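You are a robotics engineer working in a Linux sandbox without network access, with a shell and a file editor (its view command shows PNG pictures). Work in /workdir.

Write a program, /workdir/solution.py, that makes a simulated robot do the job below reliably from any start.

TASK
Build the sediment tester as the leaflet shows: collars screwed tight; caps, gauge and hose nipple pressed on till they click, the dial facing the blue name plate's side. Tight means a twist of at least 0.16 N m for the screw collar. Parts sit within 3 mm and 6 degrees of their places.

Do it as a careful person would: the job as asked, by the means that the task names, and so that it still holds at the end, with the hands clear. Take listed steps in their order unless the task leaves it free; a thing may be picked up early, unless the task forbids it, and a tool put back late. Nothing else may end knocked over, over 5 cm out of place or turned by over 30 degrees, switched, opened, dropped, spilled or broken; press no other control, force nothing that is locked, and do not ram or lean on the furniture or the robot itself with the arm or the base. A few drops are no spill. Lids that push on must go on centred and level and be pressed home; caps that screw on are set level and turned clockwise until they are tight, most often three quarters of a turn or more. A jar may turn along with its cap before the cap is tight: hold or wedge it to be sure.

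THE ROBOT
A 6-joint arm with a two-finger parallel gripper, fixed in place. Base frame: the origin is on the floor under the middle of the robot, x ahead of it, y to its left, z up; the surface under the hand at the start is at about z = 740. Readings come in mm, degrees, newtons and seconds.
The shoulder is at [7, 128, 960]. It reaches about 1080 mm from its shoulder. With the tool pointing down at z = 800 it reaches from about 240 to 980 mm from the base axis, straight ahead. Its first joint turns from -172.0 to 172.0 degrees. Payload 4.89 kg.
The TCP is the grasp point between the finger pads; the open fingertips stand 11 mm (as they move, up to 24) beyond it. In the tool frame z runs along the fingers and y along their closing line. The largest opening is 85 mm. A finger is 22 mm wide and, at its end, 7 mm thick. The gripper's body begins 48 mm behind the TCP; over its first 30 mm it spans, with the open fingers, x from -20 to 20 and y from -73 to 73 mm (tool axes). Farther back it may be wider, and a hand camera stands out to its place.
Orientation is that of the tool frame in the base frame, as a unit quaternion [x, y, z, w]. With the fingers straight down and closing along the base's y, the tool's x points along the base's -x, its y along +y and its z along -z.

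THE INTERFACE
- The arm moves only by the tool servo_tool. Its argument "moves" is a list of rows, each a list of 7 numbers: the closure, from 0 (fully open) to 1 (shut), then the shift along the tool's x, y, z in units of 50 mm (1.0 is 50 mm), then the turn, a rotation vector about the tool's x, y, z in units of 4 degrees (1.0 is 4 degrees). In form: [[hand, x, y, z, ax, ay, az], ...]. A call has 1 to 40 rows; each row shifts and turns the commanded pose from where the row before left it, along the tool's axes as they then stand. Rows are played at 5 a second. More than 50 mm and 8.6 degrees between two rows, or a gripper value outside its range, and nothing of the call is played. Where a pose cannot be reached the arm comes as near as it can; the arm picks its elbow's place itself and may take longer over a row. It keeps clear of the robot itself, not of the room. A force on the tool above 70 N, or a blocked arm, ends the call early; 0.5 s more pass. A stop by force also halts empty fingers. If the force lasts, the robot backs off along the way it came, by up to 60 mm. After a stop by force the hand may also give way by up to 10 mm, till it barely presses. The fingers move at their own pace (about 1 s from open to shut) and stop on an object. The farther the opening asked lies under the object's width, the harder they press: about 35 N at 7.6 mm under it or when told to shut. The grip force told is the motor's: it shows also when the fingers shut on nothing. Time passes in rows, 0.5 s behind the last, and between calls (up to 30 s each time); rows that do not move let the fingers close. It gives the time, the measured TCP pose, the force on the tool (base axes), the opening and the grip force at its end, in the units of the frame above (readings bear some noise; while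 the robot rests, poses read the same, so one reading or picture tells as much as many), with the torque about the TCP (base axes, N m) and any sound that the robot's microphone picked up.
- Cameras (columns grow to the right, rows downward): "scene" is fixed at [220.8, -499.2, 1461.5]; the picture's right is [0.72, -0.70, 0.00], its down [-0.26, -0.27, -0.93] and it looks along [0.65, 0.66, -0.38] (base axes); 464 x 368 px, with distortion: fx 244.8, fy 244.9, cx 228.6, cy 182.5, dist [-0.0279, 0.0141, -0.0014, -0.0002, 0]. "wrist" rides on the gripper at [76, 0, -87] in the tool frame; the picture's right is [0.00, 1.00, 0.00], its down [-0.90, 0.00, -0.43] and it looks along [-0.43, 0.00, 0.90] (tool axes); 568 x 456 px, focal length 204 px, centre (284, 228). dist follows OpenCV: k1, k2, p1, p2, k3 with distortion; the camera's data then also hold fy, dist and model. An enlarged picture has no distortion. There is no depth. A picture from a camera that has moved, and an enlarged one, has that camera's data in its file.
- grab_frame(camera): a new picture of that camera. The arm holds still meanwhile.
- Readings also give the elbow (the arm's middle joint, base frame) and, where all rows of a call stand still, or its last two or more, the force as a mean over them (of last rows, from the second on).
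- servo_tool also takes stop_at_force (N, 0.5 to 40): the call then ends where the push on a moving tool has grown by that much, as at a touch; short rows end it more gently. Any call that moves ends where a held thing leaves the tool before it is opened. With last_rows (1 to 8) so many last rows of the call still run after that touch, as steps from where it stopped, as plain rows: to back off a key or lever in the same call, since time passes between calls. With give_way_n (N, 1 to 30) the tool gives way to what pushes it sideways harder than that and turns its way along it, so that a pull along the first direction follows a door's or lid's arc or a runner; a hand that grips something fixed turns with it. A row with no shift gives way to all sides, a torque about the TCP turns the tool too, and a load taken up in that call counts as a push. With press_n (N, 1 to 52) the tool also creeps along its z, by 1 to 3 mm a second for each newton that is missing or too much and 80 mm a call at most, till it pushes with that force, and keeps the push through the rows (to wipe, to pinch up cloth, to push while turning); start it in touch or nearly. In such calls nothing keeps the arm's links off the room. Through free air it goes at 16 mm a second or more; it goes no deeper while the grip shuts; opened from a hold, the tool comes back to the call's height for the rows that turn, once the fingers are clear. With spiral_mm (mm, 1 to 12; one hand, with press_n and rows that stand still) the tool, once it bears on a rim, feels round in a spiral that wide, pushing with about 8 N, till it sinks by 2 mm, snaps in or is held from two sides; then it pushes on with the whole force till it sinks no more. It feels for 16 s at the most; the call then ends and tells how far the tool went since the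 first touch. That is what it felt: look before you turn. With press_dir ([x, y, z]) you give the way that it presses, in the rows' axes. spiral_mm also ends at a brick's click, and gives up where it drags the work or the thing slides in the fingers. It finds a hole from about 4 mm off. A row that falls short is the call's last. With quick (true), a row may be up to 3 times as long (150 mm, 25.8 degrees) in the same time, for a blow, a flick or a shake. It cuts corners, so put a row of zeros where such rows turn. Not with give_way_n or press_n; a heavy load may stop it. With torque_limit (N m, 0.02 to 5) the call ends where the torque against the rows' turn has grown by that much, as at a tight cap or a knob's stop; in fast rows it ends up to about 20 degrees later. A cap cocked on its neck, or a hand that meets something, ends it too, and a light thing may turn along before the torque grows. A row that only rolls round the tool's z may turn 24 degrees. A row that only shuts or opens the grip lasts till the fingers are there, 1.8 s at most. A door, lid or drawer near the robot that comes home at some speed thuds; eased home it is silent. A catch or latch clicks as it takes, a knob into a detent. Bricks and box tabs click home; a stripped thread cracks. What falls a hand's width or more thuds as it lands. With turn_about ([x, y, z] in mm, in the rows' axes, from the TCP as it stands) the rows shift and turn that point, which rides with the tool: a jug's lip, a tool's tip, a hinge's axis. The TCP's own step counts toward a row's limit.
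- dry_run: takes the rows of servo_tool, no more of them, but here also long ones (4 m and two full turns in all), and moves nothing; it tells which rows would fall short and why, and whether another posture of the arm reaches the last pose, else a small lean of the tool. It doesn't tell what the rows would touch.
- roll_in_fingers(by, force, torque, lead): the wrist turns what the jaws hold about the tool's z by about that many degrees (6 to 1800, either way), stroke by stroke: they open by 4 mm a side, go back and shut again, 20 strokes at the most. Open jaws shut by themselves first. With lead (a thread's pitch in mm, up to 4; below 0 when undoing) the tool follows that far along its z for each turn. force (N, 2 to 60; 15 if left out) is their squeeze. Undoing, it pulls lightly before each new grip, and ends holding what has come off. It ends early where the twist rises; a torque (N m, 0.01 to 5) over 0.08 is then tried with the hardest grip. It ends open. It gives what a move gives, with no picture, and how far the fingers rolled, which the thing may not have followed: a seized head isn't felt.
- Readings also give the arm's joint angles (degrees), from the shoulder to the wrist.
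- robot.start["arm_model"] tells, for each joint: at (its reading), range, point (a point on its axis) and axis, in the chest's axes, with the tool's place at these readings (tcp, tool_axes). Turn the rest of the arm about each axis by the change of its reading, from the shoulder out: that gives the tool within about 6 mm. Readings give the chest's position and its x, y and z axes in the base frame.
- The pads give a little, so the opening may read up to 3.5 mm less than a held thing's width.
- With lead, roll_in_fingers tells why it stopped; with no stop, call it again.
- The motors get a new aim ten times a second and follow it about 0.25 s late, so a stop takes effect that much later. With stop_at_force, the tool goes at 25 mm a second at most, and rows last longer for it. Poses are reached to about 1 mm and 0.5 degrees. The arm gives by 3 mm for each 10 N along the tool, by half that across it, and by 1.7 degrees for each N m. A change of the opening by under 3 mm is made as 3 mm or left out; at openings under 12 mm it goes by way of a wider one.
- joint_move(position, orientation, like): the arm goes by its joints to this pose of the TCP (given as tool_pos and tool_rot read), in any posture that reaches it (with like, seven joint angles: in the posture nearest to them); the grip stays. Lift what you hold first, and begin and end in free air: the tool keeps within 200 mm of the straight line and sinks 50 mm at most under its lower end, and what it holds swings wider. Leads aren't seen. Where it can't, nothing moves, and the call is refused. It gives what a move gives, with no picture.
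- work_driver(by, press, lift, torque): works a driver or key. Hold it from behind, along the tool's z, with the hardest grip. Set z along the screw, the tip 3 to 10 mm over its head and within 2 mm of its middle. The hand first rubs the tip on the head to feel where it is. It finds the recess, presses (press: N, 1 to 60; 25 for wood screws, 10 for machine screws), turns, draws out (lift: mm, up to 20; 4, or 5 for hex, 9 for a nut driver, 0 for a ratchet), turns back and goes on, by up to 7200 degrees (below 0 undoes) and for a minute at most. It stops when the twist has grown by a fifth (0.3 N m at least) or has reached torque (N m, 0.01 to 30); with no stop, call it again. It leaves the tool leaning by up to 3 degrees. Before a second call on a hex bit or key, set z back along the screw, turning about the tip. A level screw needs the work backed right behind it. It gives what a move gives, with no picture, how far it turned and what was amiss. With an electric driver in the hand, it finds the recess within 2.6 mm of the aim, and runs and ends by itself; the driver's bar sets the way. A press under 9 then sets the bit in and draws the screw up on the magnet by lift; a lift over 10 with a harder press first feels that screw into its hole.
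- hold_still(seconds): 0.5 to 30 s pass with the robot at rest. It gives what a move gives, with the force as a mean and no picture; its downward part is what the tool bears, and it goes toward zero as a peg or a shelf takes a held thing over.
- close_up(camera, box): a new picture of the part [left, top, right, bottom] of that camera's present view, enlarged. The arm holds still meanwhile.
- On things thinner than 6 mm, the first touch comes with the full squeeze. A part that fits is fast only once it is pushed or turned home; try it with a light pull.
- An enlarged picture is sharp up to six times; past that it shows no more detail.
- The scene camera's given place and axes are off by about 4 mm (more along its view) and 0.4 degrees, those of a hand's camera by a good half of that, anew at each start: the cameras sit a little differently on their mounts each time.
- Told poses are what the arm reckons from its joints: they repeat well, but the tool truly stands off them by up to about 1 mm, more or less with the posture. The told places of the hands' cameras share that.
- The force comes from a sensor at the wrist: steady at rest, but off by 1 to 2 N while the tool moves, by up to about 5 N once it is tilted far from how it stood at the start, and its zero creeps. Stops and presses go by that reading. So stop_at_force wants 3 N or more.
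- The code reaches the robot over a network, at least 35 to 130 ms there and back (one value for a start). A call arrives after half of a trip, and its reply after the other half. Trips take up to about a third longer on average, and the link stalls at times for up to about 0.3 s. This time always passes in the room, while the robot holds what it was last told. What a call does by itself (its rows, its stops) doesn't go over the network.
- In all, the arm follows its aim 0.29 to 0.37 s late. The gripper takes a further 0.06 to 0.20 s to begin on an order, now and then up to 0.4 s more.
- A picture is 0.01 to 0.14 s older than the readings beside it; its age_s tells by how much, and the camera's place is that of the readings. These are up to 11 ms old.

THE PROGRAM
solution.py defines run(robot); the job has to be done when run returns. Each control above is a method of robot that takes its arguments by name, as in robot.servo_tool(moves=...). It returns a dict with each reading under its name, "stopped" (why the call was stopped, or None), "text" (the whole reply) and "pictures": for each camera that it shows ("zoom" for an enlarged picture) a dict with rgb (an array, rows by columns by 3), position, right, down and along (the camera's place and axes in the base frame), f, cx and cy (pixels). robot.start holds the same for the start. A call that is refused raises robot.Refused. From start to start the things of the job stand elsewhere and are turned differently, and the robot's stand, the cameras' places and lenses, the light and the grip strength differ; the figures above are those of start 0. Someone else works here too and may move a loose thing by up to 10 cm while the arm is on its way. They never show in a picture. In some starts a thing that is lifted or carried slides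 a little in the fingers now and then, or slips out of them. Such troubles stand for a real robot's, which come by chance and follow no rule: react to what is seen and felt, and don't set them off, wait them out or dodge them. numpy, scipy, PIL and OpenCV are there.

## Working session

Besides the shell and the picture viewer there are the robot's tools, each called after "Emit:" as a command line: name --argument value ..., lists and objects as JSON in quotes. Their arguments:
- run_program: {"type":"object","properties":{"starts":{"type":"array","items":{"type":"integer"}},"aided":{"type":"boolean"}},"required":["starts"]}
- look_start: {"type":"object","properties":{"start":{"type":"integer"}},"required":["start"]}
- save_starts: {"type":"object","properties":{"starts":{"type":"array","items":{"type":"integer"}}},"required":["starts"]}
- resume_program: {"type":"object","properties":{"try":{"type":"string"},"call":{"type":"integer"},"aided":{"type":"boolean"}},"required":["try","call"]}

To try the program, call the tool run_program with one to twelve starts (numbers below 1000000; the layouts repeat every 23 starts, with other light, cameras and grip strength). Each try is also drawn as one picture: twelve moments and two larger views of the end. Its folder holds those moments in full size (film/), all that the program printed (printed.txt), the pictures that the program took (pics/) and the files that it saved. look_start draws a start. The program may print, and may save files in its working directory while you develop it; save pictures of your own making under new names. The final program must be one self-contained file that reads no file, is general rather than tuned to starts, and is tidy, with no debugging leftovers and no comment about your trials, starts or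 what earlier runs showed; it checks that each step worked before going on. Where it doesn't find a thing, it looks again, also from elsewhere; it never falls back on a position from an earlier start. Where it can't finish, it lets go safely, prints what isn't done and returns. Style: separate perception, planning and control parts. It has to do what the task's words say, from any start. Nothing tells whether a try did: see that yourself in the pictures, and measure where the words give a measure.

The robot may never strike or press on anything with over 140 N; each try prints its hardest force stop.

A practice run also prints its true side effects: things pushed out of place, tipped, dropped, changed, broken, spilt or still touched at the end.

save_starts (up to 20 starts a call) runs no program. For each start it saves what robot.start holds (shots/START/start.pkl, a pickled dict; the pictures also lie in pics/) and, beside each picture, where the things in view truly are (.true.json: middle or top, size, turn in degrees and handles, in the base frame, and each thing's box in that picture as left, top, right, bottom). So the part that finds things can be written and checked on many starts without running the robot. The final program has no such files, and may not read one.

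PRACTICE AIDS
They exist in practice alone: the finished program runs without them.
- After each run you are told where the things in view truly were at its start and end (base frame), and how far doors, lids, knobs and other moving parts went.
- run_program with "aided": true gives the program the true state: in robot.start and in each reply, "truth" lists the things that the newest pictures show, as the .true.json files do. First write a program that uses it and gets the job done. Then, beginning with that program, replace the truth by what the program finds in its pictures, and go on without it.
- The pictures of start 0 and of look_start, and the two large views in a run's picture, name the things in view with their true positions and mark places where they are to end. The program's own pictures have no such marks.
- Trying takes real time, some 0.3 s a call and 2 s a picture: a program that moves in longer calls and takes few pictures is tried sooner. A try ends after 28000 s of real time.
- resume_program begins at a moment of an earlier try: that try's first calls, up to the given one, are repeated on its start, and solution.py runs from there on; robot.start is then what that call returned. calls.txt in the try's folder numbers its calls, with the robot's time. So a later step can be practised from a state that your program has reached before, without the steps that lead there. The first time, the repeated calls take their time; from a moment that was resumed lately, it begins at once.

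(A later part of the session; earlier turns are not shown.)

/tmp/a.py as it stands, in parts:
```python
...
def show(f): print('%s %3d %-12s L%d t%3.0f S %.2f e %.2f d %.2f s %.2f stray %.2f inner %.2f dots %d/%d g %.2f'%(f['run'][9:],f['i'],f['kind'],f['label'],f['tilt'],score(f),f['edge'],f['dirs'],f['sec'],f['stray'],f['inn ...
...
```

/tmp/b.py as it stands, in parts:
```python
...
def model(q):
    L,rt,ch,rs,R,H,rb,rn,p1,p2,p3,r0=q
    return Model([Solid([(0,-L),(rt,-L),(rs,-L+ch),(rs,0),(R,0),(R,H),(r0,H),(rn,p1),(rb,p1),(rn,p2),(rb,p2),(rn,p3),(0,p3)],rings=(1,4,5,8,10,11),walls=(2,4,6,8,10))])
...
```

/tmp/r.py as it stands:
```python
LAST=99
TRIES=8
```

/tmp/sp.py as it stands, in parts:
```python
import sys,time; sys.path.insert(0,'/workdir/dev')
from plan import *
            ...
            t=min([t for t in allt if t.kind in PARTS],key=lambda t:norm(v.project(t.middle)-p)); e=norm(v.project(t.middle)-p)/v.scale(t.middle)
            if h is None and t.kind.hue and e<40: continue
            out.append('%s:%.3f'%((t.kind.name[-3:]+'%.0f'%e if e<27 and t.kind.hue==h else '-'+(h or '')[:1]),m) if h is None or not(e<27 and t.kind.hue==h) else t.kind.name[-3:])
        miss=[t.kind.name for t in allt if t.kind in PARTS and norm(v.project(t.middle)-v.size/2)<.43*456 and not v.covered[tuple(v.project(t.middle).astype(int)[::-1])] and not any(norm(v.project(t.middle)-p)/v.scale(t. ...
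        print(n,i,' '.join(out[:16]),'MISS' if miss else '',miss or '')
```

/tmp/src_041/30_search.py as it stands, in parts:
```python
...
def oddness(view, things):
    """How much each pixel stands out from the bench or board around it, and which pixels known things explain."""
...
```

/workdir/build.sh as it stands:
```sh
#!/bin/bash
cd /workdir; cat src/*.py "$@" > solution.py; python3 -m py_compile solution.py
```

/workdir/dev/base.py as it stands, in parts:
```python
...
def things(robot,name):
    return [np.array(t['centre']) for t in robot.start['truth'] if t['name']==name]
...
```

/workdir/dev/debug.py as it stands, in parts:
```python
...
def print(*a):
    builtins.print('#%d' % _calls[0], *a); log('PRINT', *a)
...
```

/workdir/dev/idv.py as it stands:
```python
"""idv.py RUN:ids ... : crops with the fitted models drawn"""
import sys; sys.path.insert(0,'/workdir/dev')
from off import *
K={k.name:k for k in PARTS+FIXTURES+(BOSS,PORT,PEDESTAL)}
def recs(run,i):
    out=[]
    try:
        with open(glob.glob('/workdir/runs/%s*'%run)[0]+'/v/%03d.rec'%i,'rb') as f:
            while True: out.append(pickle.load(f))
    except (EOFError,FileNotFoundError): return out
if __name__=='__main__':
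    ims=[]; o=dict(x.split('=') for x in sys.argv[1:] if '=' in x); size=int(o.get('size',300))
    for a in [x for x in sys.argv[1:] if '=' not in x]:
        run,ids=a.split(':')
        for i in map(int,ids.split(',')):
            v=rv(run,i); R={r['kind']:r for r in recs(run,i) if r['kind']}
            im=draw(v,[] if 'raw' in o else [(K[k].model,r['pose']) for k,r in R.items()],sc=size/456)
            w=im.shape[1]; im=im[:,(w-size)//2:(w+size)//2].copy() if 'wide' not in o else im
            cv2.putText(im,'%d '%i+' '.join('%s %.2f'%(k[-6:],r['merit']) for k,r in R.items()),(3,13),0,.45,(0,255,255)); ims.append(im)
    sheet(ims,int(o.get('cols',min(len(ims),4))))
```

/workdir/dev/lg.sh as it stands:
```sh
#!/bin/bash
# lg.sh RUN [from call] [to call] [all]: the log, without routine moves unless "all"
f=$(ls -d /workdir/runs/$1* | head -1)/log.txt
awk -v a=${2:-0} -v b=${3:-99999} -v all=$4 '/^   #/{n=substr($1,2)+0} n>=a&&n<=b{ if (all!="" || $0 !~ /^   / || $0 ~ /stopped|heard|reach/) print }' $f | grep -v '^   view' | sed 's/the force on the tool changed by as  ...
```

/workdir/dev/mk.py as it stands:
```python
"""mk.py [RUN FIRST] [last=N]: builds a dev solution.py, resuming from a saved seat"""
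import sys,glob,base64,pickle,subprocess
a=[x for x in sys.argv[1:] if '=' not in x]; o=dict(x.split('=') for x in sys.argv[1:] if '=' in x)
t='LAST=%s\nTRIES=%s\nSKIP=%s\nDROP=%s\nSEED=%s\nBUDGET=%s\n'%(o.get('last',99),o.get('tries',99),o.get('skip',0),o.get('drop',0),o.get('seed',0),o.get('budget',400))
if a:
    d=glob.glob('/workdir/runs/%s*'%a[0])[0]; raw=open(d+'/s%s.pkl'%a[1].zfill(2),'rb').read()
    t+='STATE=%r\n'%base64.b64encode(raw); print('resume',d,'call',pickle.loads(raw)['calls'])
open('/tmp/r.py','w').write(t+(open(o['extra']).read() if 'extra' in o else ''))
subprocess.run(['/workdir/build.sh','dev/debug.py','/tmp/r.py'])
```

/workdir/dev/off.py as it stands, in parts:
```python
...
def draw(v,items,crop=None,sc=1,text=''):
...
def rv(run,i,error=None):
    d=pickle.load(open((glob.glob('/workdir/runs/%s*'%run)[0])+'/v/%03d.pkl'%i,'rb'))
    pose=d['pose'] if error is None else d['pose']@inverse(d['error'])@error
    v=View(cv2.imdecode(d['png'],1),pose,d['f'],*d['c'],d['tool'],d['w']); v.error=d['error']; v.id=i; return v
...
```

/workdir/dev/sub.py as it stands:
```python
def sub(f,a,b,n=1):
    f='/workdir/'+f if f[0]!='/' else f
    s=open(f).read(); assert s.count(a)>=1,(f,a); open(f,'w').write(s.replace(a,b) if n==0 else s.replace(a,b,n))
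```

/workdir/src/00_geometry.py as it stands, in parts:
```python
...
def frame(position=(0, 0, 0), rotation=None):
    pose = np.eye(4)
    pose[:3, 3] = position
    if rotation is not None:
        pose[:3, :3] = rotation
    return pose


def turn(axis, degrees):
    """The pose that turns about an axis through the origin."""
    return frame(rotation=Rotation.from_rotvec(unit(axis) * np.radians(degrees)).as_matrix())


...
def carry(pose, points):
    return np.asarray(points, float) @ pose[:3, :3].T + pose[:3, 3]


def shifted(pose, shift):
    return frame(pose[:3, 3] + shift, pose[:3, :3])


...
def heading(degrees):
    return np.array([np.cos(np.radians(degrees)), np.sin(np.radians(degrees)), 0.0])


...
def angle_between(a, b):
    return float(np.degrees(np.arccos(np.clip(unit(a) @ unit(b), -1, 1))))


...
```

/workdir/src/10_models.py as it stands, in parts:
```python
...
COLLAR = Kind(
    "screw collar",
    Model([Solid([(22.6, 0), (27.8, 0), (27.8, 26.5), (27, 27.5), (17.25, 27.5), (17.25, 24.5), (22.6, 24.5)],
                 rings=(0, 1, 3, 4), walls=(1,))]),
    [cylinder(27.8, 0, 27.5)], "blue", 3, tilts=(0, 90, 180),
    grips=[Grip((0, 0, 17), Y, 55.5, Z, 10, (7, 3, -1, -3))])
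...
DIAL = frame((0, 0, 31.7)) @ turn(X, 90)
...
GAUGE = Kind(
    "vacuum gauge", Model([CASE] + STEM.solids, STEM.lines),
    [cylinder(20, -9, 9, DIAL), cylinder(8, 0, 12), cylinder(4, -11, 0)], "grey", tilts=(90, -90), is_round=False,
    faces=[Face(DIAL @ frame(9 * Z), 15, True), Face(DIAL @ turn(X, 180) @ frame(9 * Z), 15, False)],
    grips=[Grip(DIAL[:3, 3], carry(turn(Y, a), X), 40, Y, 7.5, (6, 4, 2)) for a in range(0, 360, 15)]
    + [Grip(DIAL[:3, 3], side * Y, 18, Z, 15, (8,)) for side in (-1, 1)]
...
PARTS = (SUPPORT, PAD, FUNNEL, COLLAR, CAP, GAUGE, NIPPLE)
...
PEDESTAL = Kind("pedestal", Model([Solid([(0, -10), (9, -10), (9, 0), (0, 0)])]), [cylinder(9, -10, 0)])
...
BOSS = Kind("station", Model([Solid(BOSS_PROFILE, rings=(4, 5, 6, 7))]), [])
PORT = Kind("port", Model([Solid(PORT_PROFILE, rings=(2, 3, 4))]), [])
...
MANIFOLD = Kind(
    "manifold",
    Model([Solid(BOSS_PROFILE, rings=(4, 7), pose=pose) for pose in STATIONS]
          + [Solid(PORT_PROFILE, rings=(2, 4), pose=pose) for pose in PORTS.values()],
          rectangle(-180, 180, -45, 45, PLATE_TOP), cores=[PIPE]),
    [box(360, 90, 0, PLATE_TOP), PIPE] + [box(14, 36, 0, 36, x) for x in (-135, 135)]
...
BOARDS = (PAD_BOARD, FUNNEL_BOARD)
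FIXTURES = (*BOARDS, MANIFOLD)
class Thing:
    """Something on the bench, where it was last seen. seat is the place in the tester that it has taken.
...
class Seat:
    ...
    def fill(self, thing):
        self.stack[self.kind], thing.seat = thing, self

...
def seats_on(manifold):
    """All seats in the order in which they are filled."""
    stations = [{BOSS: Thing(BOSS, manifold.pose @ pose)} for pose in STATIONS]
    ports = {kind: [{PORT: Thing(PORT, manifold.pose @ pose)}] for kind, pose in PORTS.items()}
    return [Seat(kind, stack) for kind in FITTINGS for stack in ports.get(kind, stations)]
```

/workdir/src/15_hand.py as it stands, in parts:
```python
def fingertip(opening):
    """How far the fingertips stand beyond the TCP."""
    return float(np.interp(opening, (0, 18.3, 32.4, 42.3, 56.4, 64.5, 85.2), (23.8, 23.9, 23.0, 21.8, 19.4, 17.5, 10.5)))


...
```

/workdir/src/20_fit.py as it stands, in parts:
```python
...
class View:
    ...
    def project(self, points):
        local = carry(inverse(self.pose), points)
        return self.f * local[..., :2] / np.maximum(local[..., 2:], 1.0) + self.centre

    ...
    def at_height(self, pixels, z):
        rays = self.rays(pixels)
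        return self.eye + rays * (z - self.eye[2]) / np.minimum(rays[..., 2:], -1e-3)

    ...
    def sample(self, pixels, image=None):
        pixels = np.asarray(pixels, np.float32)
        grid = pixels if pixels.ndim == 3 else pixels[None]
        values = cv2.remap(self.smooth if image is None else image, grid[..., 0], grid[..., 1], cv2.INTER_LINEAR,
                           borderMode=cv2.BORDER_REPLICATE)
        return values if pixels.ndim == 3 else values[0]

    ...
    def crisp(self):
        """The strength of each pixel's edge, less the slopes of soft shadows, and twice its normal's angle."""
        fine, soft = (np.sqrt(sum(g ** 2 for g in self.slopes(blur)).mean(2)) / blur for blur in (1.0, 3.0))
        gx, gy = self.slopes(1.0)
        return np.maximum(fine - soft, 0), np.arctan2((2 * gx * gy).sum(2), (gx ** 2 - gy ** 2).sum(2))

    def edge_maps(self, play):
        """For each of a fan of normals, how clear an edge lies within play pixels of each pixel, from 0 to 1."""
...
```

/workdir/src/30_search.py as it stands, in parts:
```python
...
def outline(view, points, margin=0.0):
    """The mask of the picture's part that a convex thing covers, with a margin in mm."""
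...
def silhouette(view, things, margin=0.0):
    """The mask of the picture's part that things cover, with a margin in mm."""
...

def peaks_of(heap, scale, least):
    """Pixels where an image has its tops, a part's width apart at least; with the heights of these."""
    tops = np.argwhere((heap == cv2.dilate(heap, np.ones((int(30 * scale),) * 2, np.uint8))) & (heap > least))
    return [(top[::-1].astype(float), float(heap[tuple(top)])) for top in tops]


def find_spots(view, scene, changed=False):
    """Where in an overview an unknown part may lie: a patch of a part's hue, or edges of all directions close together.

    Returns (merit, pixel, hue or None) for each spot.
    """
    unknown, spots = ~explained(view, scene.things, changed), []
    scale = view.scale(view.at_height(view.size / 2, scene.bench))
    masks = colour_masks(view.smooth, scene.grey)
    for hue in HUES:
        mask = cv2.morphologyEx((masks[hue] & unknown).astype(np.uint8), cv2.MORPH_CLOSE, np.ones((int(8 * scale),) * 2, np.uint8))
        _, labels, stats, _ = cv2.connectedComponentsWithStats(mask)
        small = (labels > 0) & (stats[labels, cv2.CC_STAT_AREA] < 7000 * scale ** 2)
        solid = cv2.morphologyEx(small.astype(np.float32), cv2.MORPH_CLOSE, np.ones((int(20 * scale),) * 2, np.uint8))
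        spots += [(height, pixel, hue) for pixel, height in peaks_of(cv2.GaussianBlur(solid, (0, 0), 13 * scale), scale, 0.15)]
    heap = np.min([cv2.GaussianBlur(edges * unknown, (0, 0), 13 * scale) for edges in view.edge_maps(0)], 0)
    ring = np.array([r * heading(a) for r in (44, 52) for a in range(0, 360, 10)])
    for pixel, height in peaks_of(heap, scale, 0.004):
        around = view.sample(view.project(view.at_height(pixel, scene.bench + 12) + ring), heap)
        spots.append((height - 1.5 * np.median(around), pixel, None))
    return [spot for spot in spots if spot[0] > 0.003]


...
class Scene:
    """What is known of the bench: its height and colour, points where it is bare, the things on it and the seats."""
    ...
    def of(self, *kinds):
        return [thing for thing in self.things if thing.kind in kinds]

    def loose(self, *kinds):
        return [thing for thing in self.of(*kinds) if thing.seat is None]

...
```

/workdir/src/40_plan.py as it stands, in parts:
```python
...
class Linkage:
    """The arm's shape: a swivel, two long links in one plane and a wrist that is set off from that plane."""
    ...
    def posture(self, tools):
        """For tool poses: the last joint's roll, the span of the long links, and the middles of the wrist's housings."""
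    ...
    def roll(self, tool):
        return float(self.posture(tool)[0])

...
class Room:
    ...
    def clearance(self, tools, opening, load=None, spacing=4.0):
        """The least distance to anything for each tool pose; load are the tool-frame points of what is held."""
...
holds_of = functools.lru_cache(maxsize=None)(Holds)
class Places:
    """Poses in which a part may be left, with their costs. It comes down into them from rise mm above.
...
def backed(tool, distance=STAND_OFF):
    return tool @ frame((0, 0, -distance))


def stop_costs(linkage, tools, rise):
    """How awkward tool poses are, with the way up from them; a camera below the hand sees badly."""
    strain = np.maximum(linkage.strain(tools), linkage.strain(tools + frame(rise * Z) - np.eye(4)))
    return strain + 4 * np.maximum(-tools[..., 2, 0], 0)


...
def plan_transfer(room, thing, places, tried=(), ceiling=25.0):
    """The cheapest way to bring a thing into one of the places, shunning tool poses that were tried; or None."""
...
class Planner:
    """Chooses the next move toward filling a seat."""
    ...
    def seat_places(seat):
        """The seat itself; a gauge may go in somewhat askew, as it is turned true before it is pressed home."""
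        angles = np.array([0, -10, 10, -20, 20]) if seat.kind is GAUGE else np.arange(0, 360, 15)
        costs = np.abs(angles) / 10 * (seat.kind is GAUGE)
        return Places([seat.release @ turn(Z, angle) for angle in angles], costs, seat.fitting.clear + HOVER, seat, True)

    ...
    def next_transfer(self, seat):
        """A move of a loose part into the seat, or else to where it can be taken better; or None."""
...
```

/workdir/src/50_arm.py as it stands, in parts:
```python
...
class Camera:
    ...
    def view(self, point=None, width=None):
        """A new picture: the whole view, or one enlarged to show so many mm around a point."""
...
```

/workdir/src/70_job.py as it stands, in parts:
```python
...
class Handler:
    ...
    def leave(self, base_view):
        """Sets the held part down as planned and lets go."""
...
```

```bash
cd /workdir && python3 - <<'E'
import sys; sys.path.insert(0,'/workdir/dev')
from sub import sub
f='src/30_search.py'
sub(f,'''def peaks_of(''','''def oddness(view, boards, scale):
    """How much each pixel stands out, by its tone or by an edge, from the bench or the board around it."""
    tone = np.sqrt(view.smooth + 10)
    around = cv2.medianBlur(np.clip(15 * tone, 0, 255).astype(np.uint8), 2 * int(45 * scale) + 1) / 15
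    contrast, edges = np.abs(tone - around).max(2), view.crisp[0].copy()
    for board in boards:
        whole = silhouette(view, [board], 3)
        if whole.any():
            contrast[whole] = np.minimum(contrast[whole], np.abs(tone[whole] - np.median(tone[whole], 0)).max(1))
        for line in board.kind.model.lines:
            edges[outline(view, carry(board.pose, line), 4)] = 0
    return np.clip((contrast - 0.35) / 0.65, 0, 1) + np.clip((edges - 1.5) / 2.5, 0, 1)


def peaks_of(''')
sub(f,'''a patch of a part's hue, or edges of all directions close together.''','''a patch of a part's hue, or one that stands out.''')
sub(f,'''    heap = np.min([cv2.GaussianBlur(edges * unknown, (0, 0), 13 * scale) for edges in view.edge_maps(0)], 0)
    ring = np.array([r * heading(a) for r in (44, 52) for a in range(0, 360, 10)])
    for pixel, height in peaks_of(heap, scale, 0.004):
        around = view.sample(view.project(view.at_height(pixel, scene.bench + 12) + ring), heap)
        spots.append((height - 1.5 * np.median(around), pixel, None))
    return [spot for spot in spots if spot[0] > 0.003]
''','''    heap = cv2.GaussianBlur((oddness(view, scene.of(*BOARDS), scale) * unknown).astype(np.float32), (0, 0), 12 * scale)
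    ring = np.array([r * heading(a) for r in (50, 58) for a in range(0, 360, 10)])
    for pixel, height in peaks_of(heap, scale, 0.1):
        around = view.sample(view.project(view.at_height(pixel, scene.bench + 12) + ring), heap)
        spots.append((max(height - 1.5 * np.median(around), 0.15 * height), pixel, None))
    return [spot for spot in spots if spot[0] > 0.08]
''')
E
sed -i 's/if h is None and t.kind.hue and e<40: continue/if h is None and t.kind.hue and e<40: continue/; s/%s:%.3f/%s:%.2f/; s/out\[:16\]/out[:13]/' /tmp/sp.py; OMP_NUM_THREADS=1 python3 /tmp/sp.py
```

```text
1 20 ort11:1.16 uge20:1.11 uge13:1.05 lar -:0.89 nel nel -:0.36 -:0.28 -:0.25 -:0.24 -:0.23 -:0.23  
1 27 pad5:0.90 pad3:0.85 ort10:0.85 pad4:0.81 cap ort4:0.79 cap cap ort2:0.74 -:0.62 -:0.40 -:0.38 -:0.37  
1 41 ple2:1.15 uge11:1.12 lar -:0.83 nel nel nel lar lar lar -:0.42 -:0.31 -:0.29  
2 28 ort5:1.02 ort2:0.85 cap cap -:0.73 pad2:0.64 -:0.42 -:0.37 -:0.28 -:0.27 -:0.27 -:0.22 -:0.22  
2 36 ort3:1.03 pad5:0.91 pad3:0.86 ort2:0.84 cap pad1:0.81 ort4:0.78 cap cap -:0.66 -:0.51 -:0.43 -:0.41  
2 46 ple4:1.18 lar uge10:0.87 nel nel nel -:0.79 -:0.79 -:0.78 lar lar lar lar  
3 19 uge15:1.09 lar nel nel -:0.56 -:0.44 -:0.44 -:0.42 -:0.42 -:0.37 -:0.32 -:0.30 -:0.30  
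3 30 ort11:0.97 pad7:0.87 ort2:0.83 pad6:0.83 cap cap pad5:0.76 cap -:0.69 ort8:0.68 -:0.42 -:0.38 -:0.32  
3 43 ple4:1.13 uge12:1.07 lar lar lar nel -:0.77 nel nel -:0.69 -:0.49 -:0.43 -:0.41  
4 22 ple8:1.22 cap uge12:0.84 ort4:0.84 -:0.65 -:0.46 -:0.26 -:0.26 -:0.24 -:0.24 -:0.23 -:0.23 -:0.21  
4 32 pad6:0.93 ort2:0.91 -:0.85 pad3:0.84 cap pad6:0.81 ort8:0.78 cap ort3:0.76 cap -:0.56 -:0.39 -:0.24  
4 42 ple4:1.25 lar lar lar uge16:0.92 -:0.88 -:0.85 nel nel nel -:0.49 -:0.37 -:0.22  
5 20 -:1.29 -:0.99 lar nel -:0.38 -:0.28 -:0.23 -:0.23 -:0.23 -:0.23 -:0.22 -:0.21 -:0.19  
5 28 -:0.99 pad8:0.90 ort0:0.88 pad9:0.87 cap cap cap ort11:0.72 pad5:0.66 ort23:0.60 -:0.36 -:0.34 -:0.28  
5 41 -:1.22 uge9:1.08 lar lar lar nel nel nel -:0.74 -:0.28 -:0.23 -:0.23 -:0.22  
5 51 -:1.33 -:1.02 lar nel -:0.37 -:0.28 -:0.25 -:0.24 -:0.22 -:0.21 -:0.20 -:0.20 -:0.19  
5 114 -:1.13 ort6:0.97 cap pad3:0.77 ort15:0.73 -:0.45 -:0.28 -:0.28 -:0.25 -:0.22 -:0.22 -:0.19 -:0.18 MISS ['screw collar']
5 118 -:1.20 lar lar nel -:0.56 -:0.35 -:0.27 -:0.26 -:0.24 -:0.22 -:0.20 -:0.19 -:0.18  
5 134 -:1.24 uge7:1.05 lar lar uge22:0.94 nel nel nel lar -:0.62 -:0.25 -:0.24 -:0.23  
5 142 -:0.98 ort6:0.80 cap cap cap ort8:0.75 pad5:0.74 pad5:0.72 pad4:0.58 -:0.54 -:0.36 -:0.34 -:0.19 MISS ['pad support']
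6 25 ort2:0.86 cap cap ort12:0.69 pad3:0.66 -:0.45 -:0.39 -:0.23 -:0.23 -:0.22 -:0.22 -:0.21 -:0.21  
6 33 pad5:0.92 ort1:0.92 ort8:0.84 pad3:0.84 cap -:0.81 ort9:0.78 cap cap -:0.50 -:0.38 -:0.38 -:0.38  
6 42 uge6:1.34 ple4:1.13 lar lar lar -:0.88 nel nel nel -:0.80 -:0.76 -:0.53 -:0.28  
7 21 ple6:1.19 ort3:0.72 -:0.50 -:0.47 -:0.44 -:0.40 -:0.38 -:0.36 -:0.22 -:0.22 -:0.22 -:0.21 -:0.21  
7 28 pad5:0.88 pad4:0.87 ort2:0.81 cap cap cap ort4:0.75 pad1:0.73 ort2:0.70 -:0.41 -:0.38 -:0.37 -:0.30  
7 40 ple2:1.18 uge9:0.99 lar lar -:0.91 -:0.81 nel nel -:0.79 nel lar -:0.47 -:0.47  
8 18 lar -:0.71 -:0.70 -:0.65 -:0.63 -:0.63 ort5:0.62 -:0.39 -:0.37 -:0.35 -:0.31 -:0.31 -:0.24 MISS ['filter funnel']
8 22 ort11:0.96 pad10:0.92 -:0.87 ort2:0.86 cap ort13:0.78 cap cap -:0.68 pad6:0.62 -:0.61 -:0.57 -:0.49  
8 36 -:1.08 ple7:1.02 lar lar lar -:0.83 nel -:0.80 nel nel -:0.75 -:0.69 -:0.58  
8 48 -:0.75 -:0.74 ort4:0.71 -:0.68 -:0.60 -:0.57 -:0.45 -:0.35 -:0.33 -:0.28 -:0.23 -:0.19 -:0.19 MISS ['screw collar', 'filter funnel']
8 118 ple4:1.06 lar lar -:0.76 -:0.74 nel -:0.69 -:0.60 -:0.55 -:0.36 -:0.30 -:0.28 nel  
```

```bash
cd /workdir && python3 dev/mk.py skip=15 tries=7
```

```text
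(no output)
```

Emit:
run_program --starts '[1]'

```text
start 1: the program ran to its end; ended at 447 s after 210 calls; force stops 0; side effects: none; picture: runs/042_start1/film.png
truly, at the start (base frame, mm): tester manifold middle [728.0, 233.0, 780.0], turned -135.0 degrees; pad support middle [514.0, 658.0, 752.0], turned 3.0 degrees; cotton pad middle [327.0, 507.0, 771.0], turned -46.0 degrees; filter funnel middle [924.0, 146.0, 797.0], turned -45.0 degrees; pad support middle [539.0, 569.0, 752.0], turned 41.0 degrees; cotton pad middle [374.0, 459.0, 771.0], turned -46.0 degrees; filter funnel middle [984.0, 86.0, 797.0], turned -45.0 degrees; pad support middle [572.0, 467.0, 752.0], turned -117.0 degrees; cotton pad middle [422.0, 410.0, 771.0], turned -46.0 degrees; filter funnel middle [1044.0, 26.0, 797.0], turned -45.0 degrees; screw collar middle [873.0, 95.0, 774.0], turned -45.0 degrees; dust cap middle [378.0, 558.0, 766.0], turned -46.0 degrees; screw collar middle [933.0, 35.0, 774.0], turned -45.0 degrees; dust cap middle [426.0, 509.0, 766.0], turned -46.0 degrees; screw collar middle [993.0, -25.0, 774.0], turned -45.0 degrees; dust cap middle [473.0, 461.0, 766.0], turned -46.0 degrees
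truly, at the end (base frame, mm): tester manifold middle [728.0, 233.0, 780.0], turned -135.0 degrees; pad support middle [514.0, 658.0, 752.0], turned 3.0 degrees; cotton pad middle [327.0, 507.0, 771.0], turned -46.0 degrees; filter funnel middle [924.0, 146.0, 797.0], turned -45.0 degrees; pad support middle [539.0, 569.0, 752.0], turned 41.0 degrees; cotton pad middle [374.0, 459.0, 771.0], turned -46.0 degrees; filter funnel middle [984.0, 86.0, 797.0], turned -45.0 degrees; pad support middle [572.0, 467.0, 752.0], turned -117.0 degrees; cotton pad middle [422.0, 410.0, 771.0], turned -46.0 degrees; filter funnel middle [1044.0, 26.0, 797.0], turned -45.0 degrees; screw collar middle [873.0, 95.0, 774.0], turned -45.0 degrees; dust cap middle [378.0, 558.0, 766.0], turned -46.0 degrees; screw collar middle [933.0, 35.0, 774.0], turned -45.0 degrees; dust cap middle [426.0, 509.0, 766.0], turned -46.0 degrees; screw collar middle [993.0, -25.0, 774.0], turned -45.0 degrees; dust cap middle [473.0, 461.0, 766.0], turned -46.0 degrees
#105 vacuum gauge: it is not in the fingers
#132 vacuum gauge: the fingers do not close on it
#210 'stop for development'
#210 views 83 real 542 cpu 180
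```

```bash
cd /workdir && W=190 dev/lg.sh 042 | grep -v ^FIX
```

```text
IDENT v8 [561. 462.] 0.53 pad support [571.3 464.2 751.9] tilt 45 dir -38 | 0.25 pad support [579.8 458.6 759.] tilt 92 dir 155 1s
IDENT v9 [419. 406.] 0.97 cotton pad [422. 407. 771.1] tilt 0 dir 0 | 0.17 cotton pad [422.9 405.8 761.1] tilt 0 dir 0 1s
CAL 7 [2.18 -0.23 0.33] [-0.27 0.11 0.05] [421.08 410.27 769.76] 0.5314028292146631
SEARCH v17 [724. 229.] ['upport', 'on pad', 'funnel', 'collar', 'st cap', ' gauge', 'nipple']
IDENT v18 [883. 91.] 0.64 screw collar [873.1 96.5 773.8] tilt 0 dir 0 0s
IDENT v19 [998. 82.] 0.64 filter funnel [984.2 87.4 797.5] tilt 0 dir -0 1s
IDENT v20 [941. 144.] 0.69 filter funnel [924. 147.4 797.4] tilt 0 dir -0 1s
IDENT v21 [577. 451.] 1.02 pad support [570.9 467.9 751.7] tilt 45 dir -39 | 0.39 pad support [579. 469.6 751.7] tilt 41 dir -109 2s
IDENT v22 [759. 26.] 0.58 vacuum gauge [773.4 6.2 748.] tilt 87 dir 103 | 0.22 pad support [772.4 13.4 751.9] tilt 180 dir -60 2s
IDENT v23 [931. 28.] 1s
IDENT v24 [736. 522.] 0.12 pad support [765.9 528.2 751.7] tilt 45 dir 16 | 0.11 hose nipple [763.8 554.7 748.8] tilt 90 dir -46 1s
IDENT v25 [904. 184.] 2s
IDENT v26 [830. 109.] 2s
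CROSS v22 v27 1 0.41 vacuum gauge [772.9 6. 748.2] tilt 88 dir 103
IDENT v27 [769. 3.] 0.39 vacuum gauge [772.7 6. 748.6] tilt 91 dir 102 | 0.29 pad support [773.5 19.4 752.1] tilt 180 dir 29 2s
CROSS v27 v22 2 0.38 vacuum gauge [773. 6.1 748.1] tilt 90 dir 103 | 0.12 pad support [773.4 19.4 752.3] tilt 180 dir 30
SEARCH v30 [419. 501.] ['upport', 'on pad', 'funnel', 'collar', 'st cap', 'nipple']
IDENT v31 [377. 561.] 0.53 dust cap [377.3 557.9 766.] tilt 0 dir -0 | 0.39 dust cap [377.3 557.7 765.9] tilt 180 dir 51 0s
IDENT v32 [425. 510.] 0.70 dust cap [425. 509.5 765.9] tilt 0 dir -0 | 0.42 dust cap [424.9 509.3 765.9] tilt 180 dir 37 0s
IDENT v33 [474. 460.] 0.66 dust cap [472.7 461. 765.9] tilt 0 dir -0 | 0.32 dust cap [472.5 461. 765.9] tilt 180 dir 7 0s
IDENT v34 [662. 802.] 0s
IDENT v35 [370. 458.] 0.98 cotton pad [373.7 459. 771.2] tilt 0 dir -0 | 0.13 cotton pad [373.5 458.6 761.1] tilt 0 dir -0 1s
IDENT v36 [417. 410.] 0.98 cotton pad [421.3 410.5 771.1] tilt 0 dir 0 | 0.18 cotton pad [422.3 409.5 761.] tilt 0 dir 0 1s
IDENT v37 [320. 508.] 1.00 cotton pad [326.1 507.3 771.1] tilt 0 dir 0 | 0.17 cotton pad [325.6 508.2 761.] tilt 0 dir 0 1s
IDENT v38 [507. 652.] 0.91 pad support [513.6 658.7 752.1] tilt 0 dir -0 | 0.43 pad support [519.5 665.1 758.7] tilt 88 dir -134 1s
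IDENT v39 [534. 569.] 0.48 pad support [538.2 569.3 751.7] tilt 45 dir 20 | 0.27 pad support [530.7 565.3 758.7] tilt 90 dir 24 2s
IDENT v40 [320. 778.] 0s
IDENT v41 [732. 555.] 0s
IDENT v42 [593. 784.] 0s
IDENT v43 [541. 459.] 1s
CROSS v31 v44 2 0.58 dust cap [377.3 557.9 765.7] tilt 0 dir -0 | 0.44 dust cap [377.3 557.8 764.8] tilt 180 dir 54
CROSS v39 v45 1 0.56 pad support [538. 569. 751.8] tilt 45 dir 20
SEARCH v46 [924. 33.] ['funnel', 'collar', 'nipple']
IDENT v47 [1004. -23.] 0.68 screw collar [993.7 -23.5 773.5] tilt 0 dir 0 0s
IDENT v48 [926. 35.] 0.67 screw collar [933.4 36.5 773.7] tilt 0 dir -0 1s
IDENT v49 [1064. 31.] 0.66 filter funnel [1044.7 27.5 797.2] tilt 0 dir -0 1s
IDENT v50 [826. -32.] 0.54 hose nipple [827.6 -34.4 748.7] tilt 90 dir 146 0s
CROSS v50 v51 1 0.55 hose nipple [827.6 -34.4 748.4] tilt 90 dir 146
IDENT v51 [812. -36.] 0.55 hose nipple [827.1 -34.5 748.7] tilt 90 dir 146 | 0.26 hose nipple [835.6 -40. 748.8] tilt 90 dir -33 0s
CROSS v51 v50 1 0.55 hose nipple [827.6 -34.4 748.4] tilt 90 dir 146
SEAT 15 vacuum gauge try 1 call 75 12:13:04 cpu 38
PLAN 17.7s vacuum gauge [772.9 6. 748.2] tilt 88 dir 103 park [-22. 16. 16.] [0.9 -0.5 0.1] | lean 9 roll 93 open 45 c 2.4 | lean 7 roll 21 open 54 c 4.1
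SIGHT v52 vacuum gauge [772.5 5.6 747.9] tilt 88 dir 101 d [-1.19 -0.6 -0.25] rot 3.0 m 0.48
HAND v53 vacuum gauge [-21.05 16.41 15.99] d [0.67 1.01 -1.55] rot [0.4 -3.7 -0.7] m 0.72
 #91 t156 [674.4 -58.1 768.2] F [1.1 -0.8 0.9] Tw 0.01 w 39.6 30.2 stopped in row 9: FORCE
LOWER True [0.08 -0.27 -0.23] F [1.1 -0.8 0.9]
LOSE vacuum gauge [678.6 -53.7 748.5] tilt 90 dir 170
SEAT 15 vacuum gauge try 2 call 93 12:14:03 cpu 57
IDENT v54 [679. -54.] 0.58 vacuum gauge [678.4 -54.3 748.6] tilt 90 dir 170 1s
IDENT v54 P [679. -54.] 0.67 P vacuum gauge [677.7 -53.9 747.7] tilt 83 dir 169 | 0.27 P vacuum gauge [678. -54.1 759.2] tilt 96 dir 170 3s
CROSS v54 v55 2 0.59 vacuum gauge [678.5 -54.1 748.6] tilt 90 dir 170 | 0.52 P vacuum gauge [678.5 -54.1 748.6] tilt 90 dir 170
PLAN 0.5s vacuum gauge [678.5 -54.1 748.6] tilt 90 dir 170 seat [-14. -16. 39.] [0.6 0.5 -0.6] | lean 46 roll -42 open 54 c 6.9 | lean 52 roll 12 open 45 c 10.6
STAND v56 port [840.03 344.82 797.96] d [-0.28 -0.31 0.2] axis [-0.1 0.] yaw -135.3 m 0.76
SIGHT v57 vacuum gauge [678.5 -53.8 748.7] tilt 91 dir 170 d [-0.02 0.32 0.3] rot 0.4 m 0.58
 #105 t189 [657.2 -56.2 790.3] F [-1.6 -0.3 -1.5] Tw 0.03 w 26.4 0.0 stopped in row 4: the held thing left the tool
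PRINT vacuum gauge: it is not in the fingers
LOSE vacuum gauge [678.8 -53.9 773.3] tilt 91 dir 170
SEAT 15 vacuum gauge try 3 call 107 12:14:35 cpu 63
IDENT v58 [679. -54.] 0.60 vacuum gauge [678.7 -55.7 748.5] tilt 89 dir 172 1s
IDENT v58 P [679. -54.] 0.66 P vacuum gauge [678. -55.4 747.8] tilt 83 dir 171 | 0.58 P vacuum gauge [679.1 -55.6 749.5] tilt 92 dir 172 2s
CROSS v58 v59 3 0.57 vacuum gauge [678.8 -55.6 748.7] tilt 90 dir 172 | 0.50 P vacuum gauge [678.8 -55.6 748.7] tilt 90 dir 172
PLAN 13.9s vacuum gauge [678.8 -55.6 748.7] tilt 90 dir 172 park [-27. 16. 18.] [0.9 -0.5 -0.] | lean 1 roll 20 open 54 c 1.0 | lean 0 roll 22 open 54 c 4.0
SIGHT v60 vacuum gauge [678.7 -55.7 748.2] tilt 89 dir 172 d [-0.12 0.09 -1.06] rot 1.5 m 0.49
HAND v61 vacuum gauge [-27.17 16.19 18.34] d [-0.26 0. 0.09] rot [0.7 -0.4 0.] m 0.65
 #121 t233 [667.1 -52. 767.1] F [0.7 0. 0.3] Tw 0.02 w 39.6 29.9 stopped in row 9: FORCE
LOWER True [0.02 0.17 0.15] F [0.7 0. 0.3]
LOSE vacuum gauge [678.5 -53.4 748.9] tilt 90 dir 170
SEAT 15 vacuum gauge try 4 call 123 12:15:30 cpu 83
IDENT v62 [679. -53.] 0.58 vacuum gauge [678.3 -54. 748.6] tilt 90 dir 170 1s
IDENT v62 P [679. -53.] 0.65 P vacuum gauge [677.6 -53.6 747.9] tilt 83 dir 169 2s
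CROSS v62 v63 2 0.60 vacuum gauge [678.4 -53.9 748.5] tilt 90 dir 170 | 0.53 P vacuum gauge [678.4 -53.9 748.5] tilt 90 dir 170
PLAN 13.7s vacuum gauge [678.4 -53.9 748.5] tilt 90 dir 170 park [-32. -0. 20.] [1. -0. -0.] | lean 0 roll -7 open 54 c 0.8 | lean 0 roll -8 open 54 c 3.8
SIGHT v64 vacuum gauge [678.4 -53.7 748.2] tilt 89 dir 170 d [0.02 0.3 -0.6] rot 1.1 m 0.60
LOSE vacuum gauge [678.4 -53.7 748.2] tilt 89 dir 170
PRINT vacuum gauge: the fingers do not close on it
SEAT 15 vacuum gauge try 5 call 134 12:16:10 cpu 101
IDENT v65 [678. -54.] 0.24 vacuum gauge [733.2 -90.1 748.8] tilt 90 dir 176 1s
IDENT v65 P [678. -54.] 2s
SEARCH v66 [725. 233.] [' gauge']
IDENT v67 [771. 60.] 2s
IDENT v67 P [771. 60.] 0.13 P vacuum gauge [789.8 70.3 768.] tilt 122 dir -96 | 0.12 P vacuum gauge [775.5 58.2 765.2] tilt 96 dir 42 2s
IDENT v68 [907. 413.] 1s
IDENT v68 P [907. 413.] 0.15 P vacuum gauge [888.3 386.8 768.2] tilt 57 dir 143 | 0.12 P vacuum gauge [889.9 438.4 759.3] tilt 59 dir -95 2s
IDENT v69 [992. 462.] 0.11 vacuum gauge [1012.8 475.7 748.7] tilt 89 dir 112 1s
IDENT v69 P [992. 462.] 0.20 P vacuum gauge [997.5 495.2 765.9] tilt 120 dir 13 | 0.17 P vacuum gauge [1013.2 493. 757.8] tilt 63 dir 170 2s
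IDENT v70 [581. 120.] 2s
IDENT v70 P [581. 120.] 0.20 P vacuum gauge [588.3 148.9 773.9] tilt 176 dir 103 | 0.20 P vacuum gauge [613.1 150.8 794.4] tilt 134 dir -138 2s
SEARCH v71 [675. -53.] [' gauge']
IDENT v72 [717. -87.] 0.61 vacuum gauge [735.1 -89.9 749.] tilt 91 dir 175 1s
IDENT v72 P [717. -87.] 0.61 P vacuum gauge [735.4 -90.1 747.8] tilt 88 dir 175 2s
CROSS v72 v73 2 0.61 vacuum gauge [735.2 -90. 748.7] tilt 91 dir 175 | 0.54 P vacuum gauge [735.2 -90. 748.7] tilt 91 dir 175
PLAN 14.0s vacuum gauge [735.2 -90. 748.7] tilt 91 dir 175 park [-31. 8. 18.] [1. -0.3 -0.] | lean 1 roll 1 open 54 c 1.1 | lean 0 roll 7 open 54 c 4.0
SIGHT v74 vacuum gauge [735.1 -90. 748.2] tilt 89 dir 175 d [-0.02 -0.12 -0.98] rot 1.4 m 0.60
HAND v75 vacuum gauge [-30.21 8.57 19.39] d [-0.28 -0.58 -0.01] rot [0.4 -0.1 -0.] m 0.71
 #162 t340 [667.8 -51.6 768.] F [0.2 0.5 0.2] Tw 0.02 w 39.6 30.4 stopped in row 9: FORCE
LOWER True [0.39 0.29 -0.09] F [0.2 0.5 0.2]
LOSE vacuum gauge [678.9 -53.3 748.7] tilt 90 dir 170
SEAT 15 vacuum gauge try 6 call 164 12:17:43 cpu 140
IDENT v76 [679. -53.] 0.59 vacuum gauge [678.4 -53.7 748.5] tilt 89 dir 171 1s
IDENT v76 P [679. -53.] 0.67 P vacuum gauge [677.7 -53.4 747.8] tilt 83 dir 170 | 0.57 P vacuum gauge [678.8 -53.7 749.8] tilt 93 dir 171 3s
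CROSS v76 v77 3 0.59 vacuum gauge [678.5 -53.6 748.7] tilt 90 dir 171 | 0.52 P vacuum gauge [678.5 -53.6 748.7] tilt 90 dir 171
PLAN 14.4s vacuum gauge [678.5 -53.6 748.7] tilt 90 dir 171 park [-27. -16. 20.] [0.9 0.5 0.] | lean 1 roll -39 open 54 c 0.9 | lean 0 roll -38 open 54 c 3.8
SIGHT v78 vacuum gauge [678.4 -53.3 748.3] tilt 89 dir 171 d [-0.09 0.44 -0.7] rot 1.4 m 0.62
HAND v79 vacuum gauge [-27.88 -15.69 19.96] d [0.06 0. -0.45] rot [0.5 -0. -0.] m 0.72
 #189 t394 [666.6 -52.1 768.8] F [0. 0. 0.1] Tw 0.00 w 39.6 29.5 stopped in row 7: FORCE
LOWER True [-0.17 -0.06 0.16] F [0. 0. 0.1]
LOSE vacuum gauge [678.3 -53.6 748.9] tilt 90 dir 170
SEAT 15 vacuum gauge try 7 call 191 12:18:49 cpu 160
IDENT v80 [678. -54.] 0.60 vacuum gauge [678.3 -53.7 748.5] tilt 90 dir 170 1s
IDENT v80 P [678. -54.] 0.67 P vacuum gauge [677.8 -53.3 747.9] tilt 84 dir 170 | 0.58 P vacuum gauge [678.7 -53.6 749.6] tilt 93 dir 170 2s
CROSS v80 v81 3 0.58 vacuum gauge [678.4 -53.6 748.8] tilt 90 dir 170 | 0.51 P vacuum gauge [678.4 -53.6 748.8] tilt 90 dir 170
PLAN 14.2s vacuum gauge [678.4 -53.6 748.8] tilt 90 dir 170 park [27. 16. 20.] [-0.9 -0.5 -0.] | lean 1 roll 142 open 54 c 1.2 | lean 0 roll 122 open 54 c 4.1
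SIGHT v82 vacuum gauge [677.9 -53.8 748.7] tilt 91 dir 171 d [-0.49 0.03 0.21] rot 1.2 m 0.50
HAND v83 vacuum gauge [27.81 15.91 20.36] d [0.53 0.31 0.] rot [-0.2 -0.4 0.2] m 0.64
 #208 t443 [666.7 -56. 768.8] F [-0.8 -0.1 0.3] Tw 0.01 w 39.6 30.0 stopped in row 7: FORCE
LOWER True [0.12 0.03 0.24] F [-0.8 -0.1 0.3]
LOSE vacuum gauge [678.6 -53.6 748.9] tilt 90 dir -170
SEAT 15 vacuum gauge try 8 call 210 12:19:43 cpu 180
PRINT 'stop for development'
PRINT views 83 real 542 cpu 180
```

```bash
cd /workdir && cat > dev/plan.py <<'E'
import sys,time; sys.path.insert(0,'/workdir/dev')
from off import *
K={k.name:k for k in PARTS+FIXTURES+(BOSS,PORT,PEDESTAL)}
def load(run,name='s00'):
    d=pickle.load(open(glob.glob('/workdir/runs/%s*'%run)[0]+'/%s.pkl'%name,'rb'))
    s=Scene(); s.bench=d['bench']; s.grey=d['grey']; s.bare=d['bare'].astype(float)
    s.things=[Thing(K[n],p) for n,p,_ in d['things']]; s.seats=seats_on(s.of(MANIFOLD)[0])
    for t,(_,_,i) in sorted(zip(s.things,d['things']),key=lambda x:x[1][2] or 0):
        if i is not None: s.seats[i].fill(t); s.seats[i].done=True
    for t,f in zip(s.things,d.get('flags',())): t.propped,t.trusted=f
    L=Linkage.__new__(Linkage); L.__dict__.update(d['link']); s.L=L
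    return s,d
def desc(L,st):
    t=st.tool
    return 'lean %2.0f roll %4.0f open %.0f c %.1f'%(angle_between(t[:3,2],-Z),L.roll(t),st.opening,st.cost)
def tell(L,p):
    if not p: return 'NONE'
    t=p.thing
    return '%-13s %s tilt %3.0f %s c%.1f H %s %s | %s | %s'%(t.kind.name,np.round(t.middle),t.tilt,'seat' if p.places.final else 'port' if p.places.seat else 'park',p.cost,np.round(p.held[:3,3]),np.round(p.held[:3,2],1),desc(L,p.take),desc(L,p.leave))
def simulate(s,only=None,show=print):
    L=s.L; P=Planner(s,L); ok=True
    for seat in s.open_seats:
        if only and seat.kind not in only:
            t=s.loose(seat.kind)[0]; t.pose=shifted(seat.pose,-5.9*Z*(t.kind is COLLAR)); seat.fill(t); continue
        for n in range(5):
            t0=time.time(); p=P.next_transfer(seat); show('%.0fs'%(time.time()-t0),tell(L,p))
            if not p: ok=False; break
            t=p.thing; t.pose=p.leave.tool@p.held
            if p.places.final: seat.fill(t); t.pose=shifted(seat.pose,-5.9*Z*(t.kind is COLLAR)); break
        else: ok=False
    return ok
E
cat > /tmp/g.py <<'E'
import sys; sys.path.insert(0,'/workdir/dev')
from plan import *
s,d=load('042','s1504'); L=s.L; P=Planner(s,L); seat=s.seats[15]; g=s.loose(GAUGE)[0]
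room=P.room(g); final=P.seat_places(seat)
print('direct',tell(L,plan_transfer(room,g,final,ceiling=40)))
for a in range(30,360,30):
    pose=seat.pose@turn(Z,a); t0=time.time()
    print(a,'in ',tell(L,plan_transfer(room,g,Places([pose],[0],final.rise,seat),ceiling=40))[36:],'%.1fs'%(time.time()-t0)); t0=time.time()
    print(a,'   on',tell(L,plan_transfer(room,Thing(GAUGE,pose),final,ceiling=40))[36:],'%.1fs'%(time.time()-t0))
E
OMP_NUM_THREADS=1 python3 /tmp/g.py
```

```text
Traceback (most recent call last):
  File "/tmp/g.py", line 3, in <module>
    s,d=load('042','s1504'); L=s.L; P=Planner(s,L); seat=s.seats[15]; g=s.loose(GAUGE)[0]
                                                                        ~~~~~~~~~~~~~~^^^
IndexError: list index out of range
```

```bash
cd /workdir && sed -i "s/g=s.loose(GAUGE)\[0\]/g=Thing(GAUGE,[r for r in recs('042',63) if r['f']=='cross'][0]['pose']); s.things.append(g)/; s/from plan import \*/from plan import *\nfrom idv import recs/" /tmp/g.py; OMP_NUM_THREADS=1 python3 /tmp/g.py
```

```text
direct vacuum gauge  [678. -54. 749.] tilt  90 seat c21.4 H [-14. -16.  39.] [ 0.6  0.5 -0.6] | lean 45 roll  -42 open 54 c 6.9 | lean 52 roll   12 open 45 c 10.6
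30 in   0.0s
30    on   0 seat c3.8 H [ 0. -0. 48.] [-0.  0. -1.] | lean  0 roll  -60 open 32 c 0.7 | lean  0 roll  -30 open 32 c 0.7 0.2s
60 in   0.0s
60    on   0 seat c5.5 H [-1. -0. 47.] [-0.1  0.  -1. ] | lean  7 roll   93 open 32 c 1.7 | lean  7 roll  152 open 32 c 2.7 1.1s
90 in   0.0s
90    on   0 seat c14.4 H [-3.  8. 50.] [ 0.2 -0.3 -0.9] | lean 21 roll  146 open 54 c 5.0 | lean 21 roll  -95 open 54 c 5.6 3.2s
120 in   0.4s
120    on   0 seat c6.6 H [-1. -0. 47.] [-0.1  0.  -1. ] | lean  8 roll -151 open 32 c 2.6 | lean  8 roll  -31 open 32 c 2.8 1.0s
150 in   0.8s
150    on   0 seat c4.1 H [ 0. -0. 48.] [-0.  0. -1.] | lean  0 roll    0 open 32 c 0.7 | lean  0 roll  150 open 32 c 1.1 0.1s
180 in   1.2s
180    on   0 seat c4.1 H [ 0. -0. 48.] [-0.  0. -1.] | lean  0 roll  150 open 32 c 1.1 | lean  0 roll  -30 open 32 c 0.7 0.1s
210 in   1.3s
210    on   0 seat c4.0 H [ 0. -0. 48.] [-0.  0. -1.] | lean  0 roll  120 open 32 c 0.9 | lean  0 roll  -30 open 32 c 0.7 0.1s
240 in   1.0s
240    on   0 seat c5.7 H [-1. -0. 47.] [-0.1  0.  -1. ] | lean  7 roll   93 open 32 c 1.7 | lean  8 roll  -31 open 32 c 2.8 0.6s
270 in   1.4s
270    on   0 seat c14.3 H [-3. -8. 50.] [ 0.2  0.3 -0.9] | lean 21 roll  149 open 54 c 5.0 | lean 21 roll   31 open 54 c 5.5 4.1s
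300 in   1.2s
300    on   0 seat c6.4 H [-1. -0. 47.] [-0.1  0.  -1. ] | lean  8 roll -151 open 32 c 2.6 | lean  7 roll  152 open 32 c 2.7 3.3s
330 in   0.7s
330    on   0 seat c3.7 H [ 0. -0. 48.] [-0.  0. -1.] | lean  0 roll    0 open 32 c 0.7 | lean  0 roll  -30 open 32 c 0.7 0.2s
```

```bash
cd /workdir && cat > /tmp/g2.py <<'E'
import sys; sys.path.insert(0,'/workdir/dev')
from plan import *
from idv import recs
s,d=load('042','s1504'); L=s.L; P=Planner(s,L); seat=s.seats[15]; g=Thing(GAUGE,[r for r in recs('042',63) if r['f']=='cross'][0]['pose']); s.things.append(g)
room=P.room(g); free=P.room(g); free.bowl=free.bowl*0+s.bench
H=holds_of(GAUGE)
for a in (0,90,135,180,225,270):
    pose=seat.pose@turn(Z,a)
    for lean in (35,45,55):
      for side in (1,-1):
        tool=pose@frame(DIAL[:3,3])@turn(X,-lean)@turn(X,180)@turn(Z,90*side)@frame((0,0,5-fingertip(40)))
        print(a,lean,side,'z',tool[:3,2].round(1),'strain %.1f'%stop_costs(L,tool[None],25)[0],'clr',room.clearance([tool,backed(tool)],45).round(),free.clearance([tool,backed(tool)],45).round(),'span %.0f/%.0f roll %.0f'%(L.posture(tool)[1],L.reach,L.roll(tool))) if tool[2,0]>0 else 0
v=rv('042',17); im=draw(v,[],sc=1.5)
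for h,c in ((1,(0,255,0)),(80,(0,255,255)),(160,(0,0,255))):
    for cn in cv2.findContours((room.bowl<s.bench+h).astype(np.uint8),cv2.RETR_LIST,cv2.CHAIN_APPROX_NONE)[0]:
        for p in cn[:,0]:
            u=v.project(np.array([*(p-220)*6.,s.bench+h]))*1.5
            if abs(u).max()<2000: cv2.circle(im,tuple(u.astype(int)),1,c)
cv2.imwrite('/tmp/m.png',im)
E
OMP_NUM_THREADS=1 python3 /tmp/g2.py
```

```text
0 35 1 z [-0.4  0.4 -0.8] strain inf clr [-4. 18.] [-4. 18.] span 824/808 roll 46
0 45 1 z [-0.5  0.5 -0.7] strain inf clr [ 3. 27.] [ 3. 27.] span 847/808 roll 40
0 55 1 z [-0.6  0.6 -0.6] strain inf clr [1. 6.] [ 2. 30.] span 872/808 roll 33
90 35 1 z [-0.4 -0.4 -0.8] strain inf clr [11.  5.] [26. 30.] span 910/808 roll -21
90 45 1 z [-0.5 -0.5 -0.7] strain inf clr [-58. -60.] [25. 30.] span 951/808 roll -18
90 55 1 z [-0.6 -0.6 -0.6] strain inf clr [-111. -109.] [24. 30.] span 990/808 roll -14
135 35 1 z [-0.  -0.6 -0.8] strain inf clr [13. 30.] [13. 30.] span 826/808 roll -61
135 45 1 z [-0.  -0.7 -0.7] strain inf clr [-45. -47.] [14. 30.] span 847/808 roll -55
135 55 1 z [-0.  -0.8 -0.6] strain inf clr [-103. -100.] [15. 30.] span 870/808 roll -47
180 35 1 z [ 0.4 -0.4 -0.8] strain 1.8 clr [-4. 18.] [-4. 18.] span 707/808 roll -114
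180 45 1 z [ 0.5 -0.5 -0.7] strain 2.8 clr [3. 4.] [ 3. 27.] span 700/808 roll -115
180 55 1 z [ 0.6 -0.6 -0.6] strain 4.1 clr [-37. -36.] [ 2. 30.] span 699/808 roll -117
225 35 1 z [ 0.6 -0.  -0.8] strain 2.0 clr [-15. -10.] [-15. -10.] span 625/808 roll -165
225 45 1 z [ 0.7 -0.  -0.7] strain 3.1 clr [-17. -10.] [-17. -10.] span 605/808 roll -166
225 55 1 z [ 0.8 -0.  -0.6] strain inf clr [-27. -10.] [-27. -10.] span 595/808 roll -168
270 35 1 z [ 0.4  0.4 -0.8] strain 2.0 clr [-11.  -2.] [-11.  -2.] span 618/808 roll 149
270 45 1 z [ 0.5  0.5 -0.7] strain 3.0 clr [-12.  -4.] [-12.  -4.] span 594/808 roll 151
270 55 1 z [ 0.6  0.6 -0.6] strain 4.3 clr [-37. -15.] [-37. -15.] span 581/808 roll 155
```

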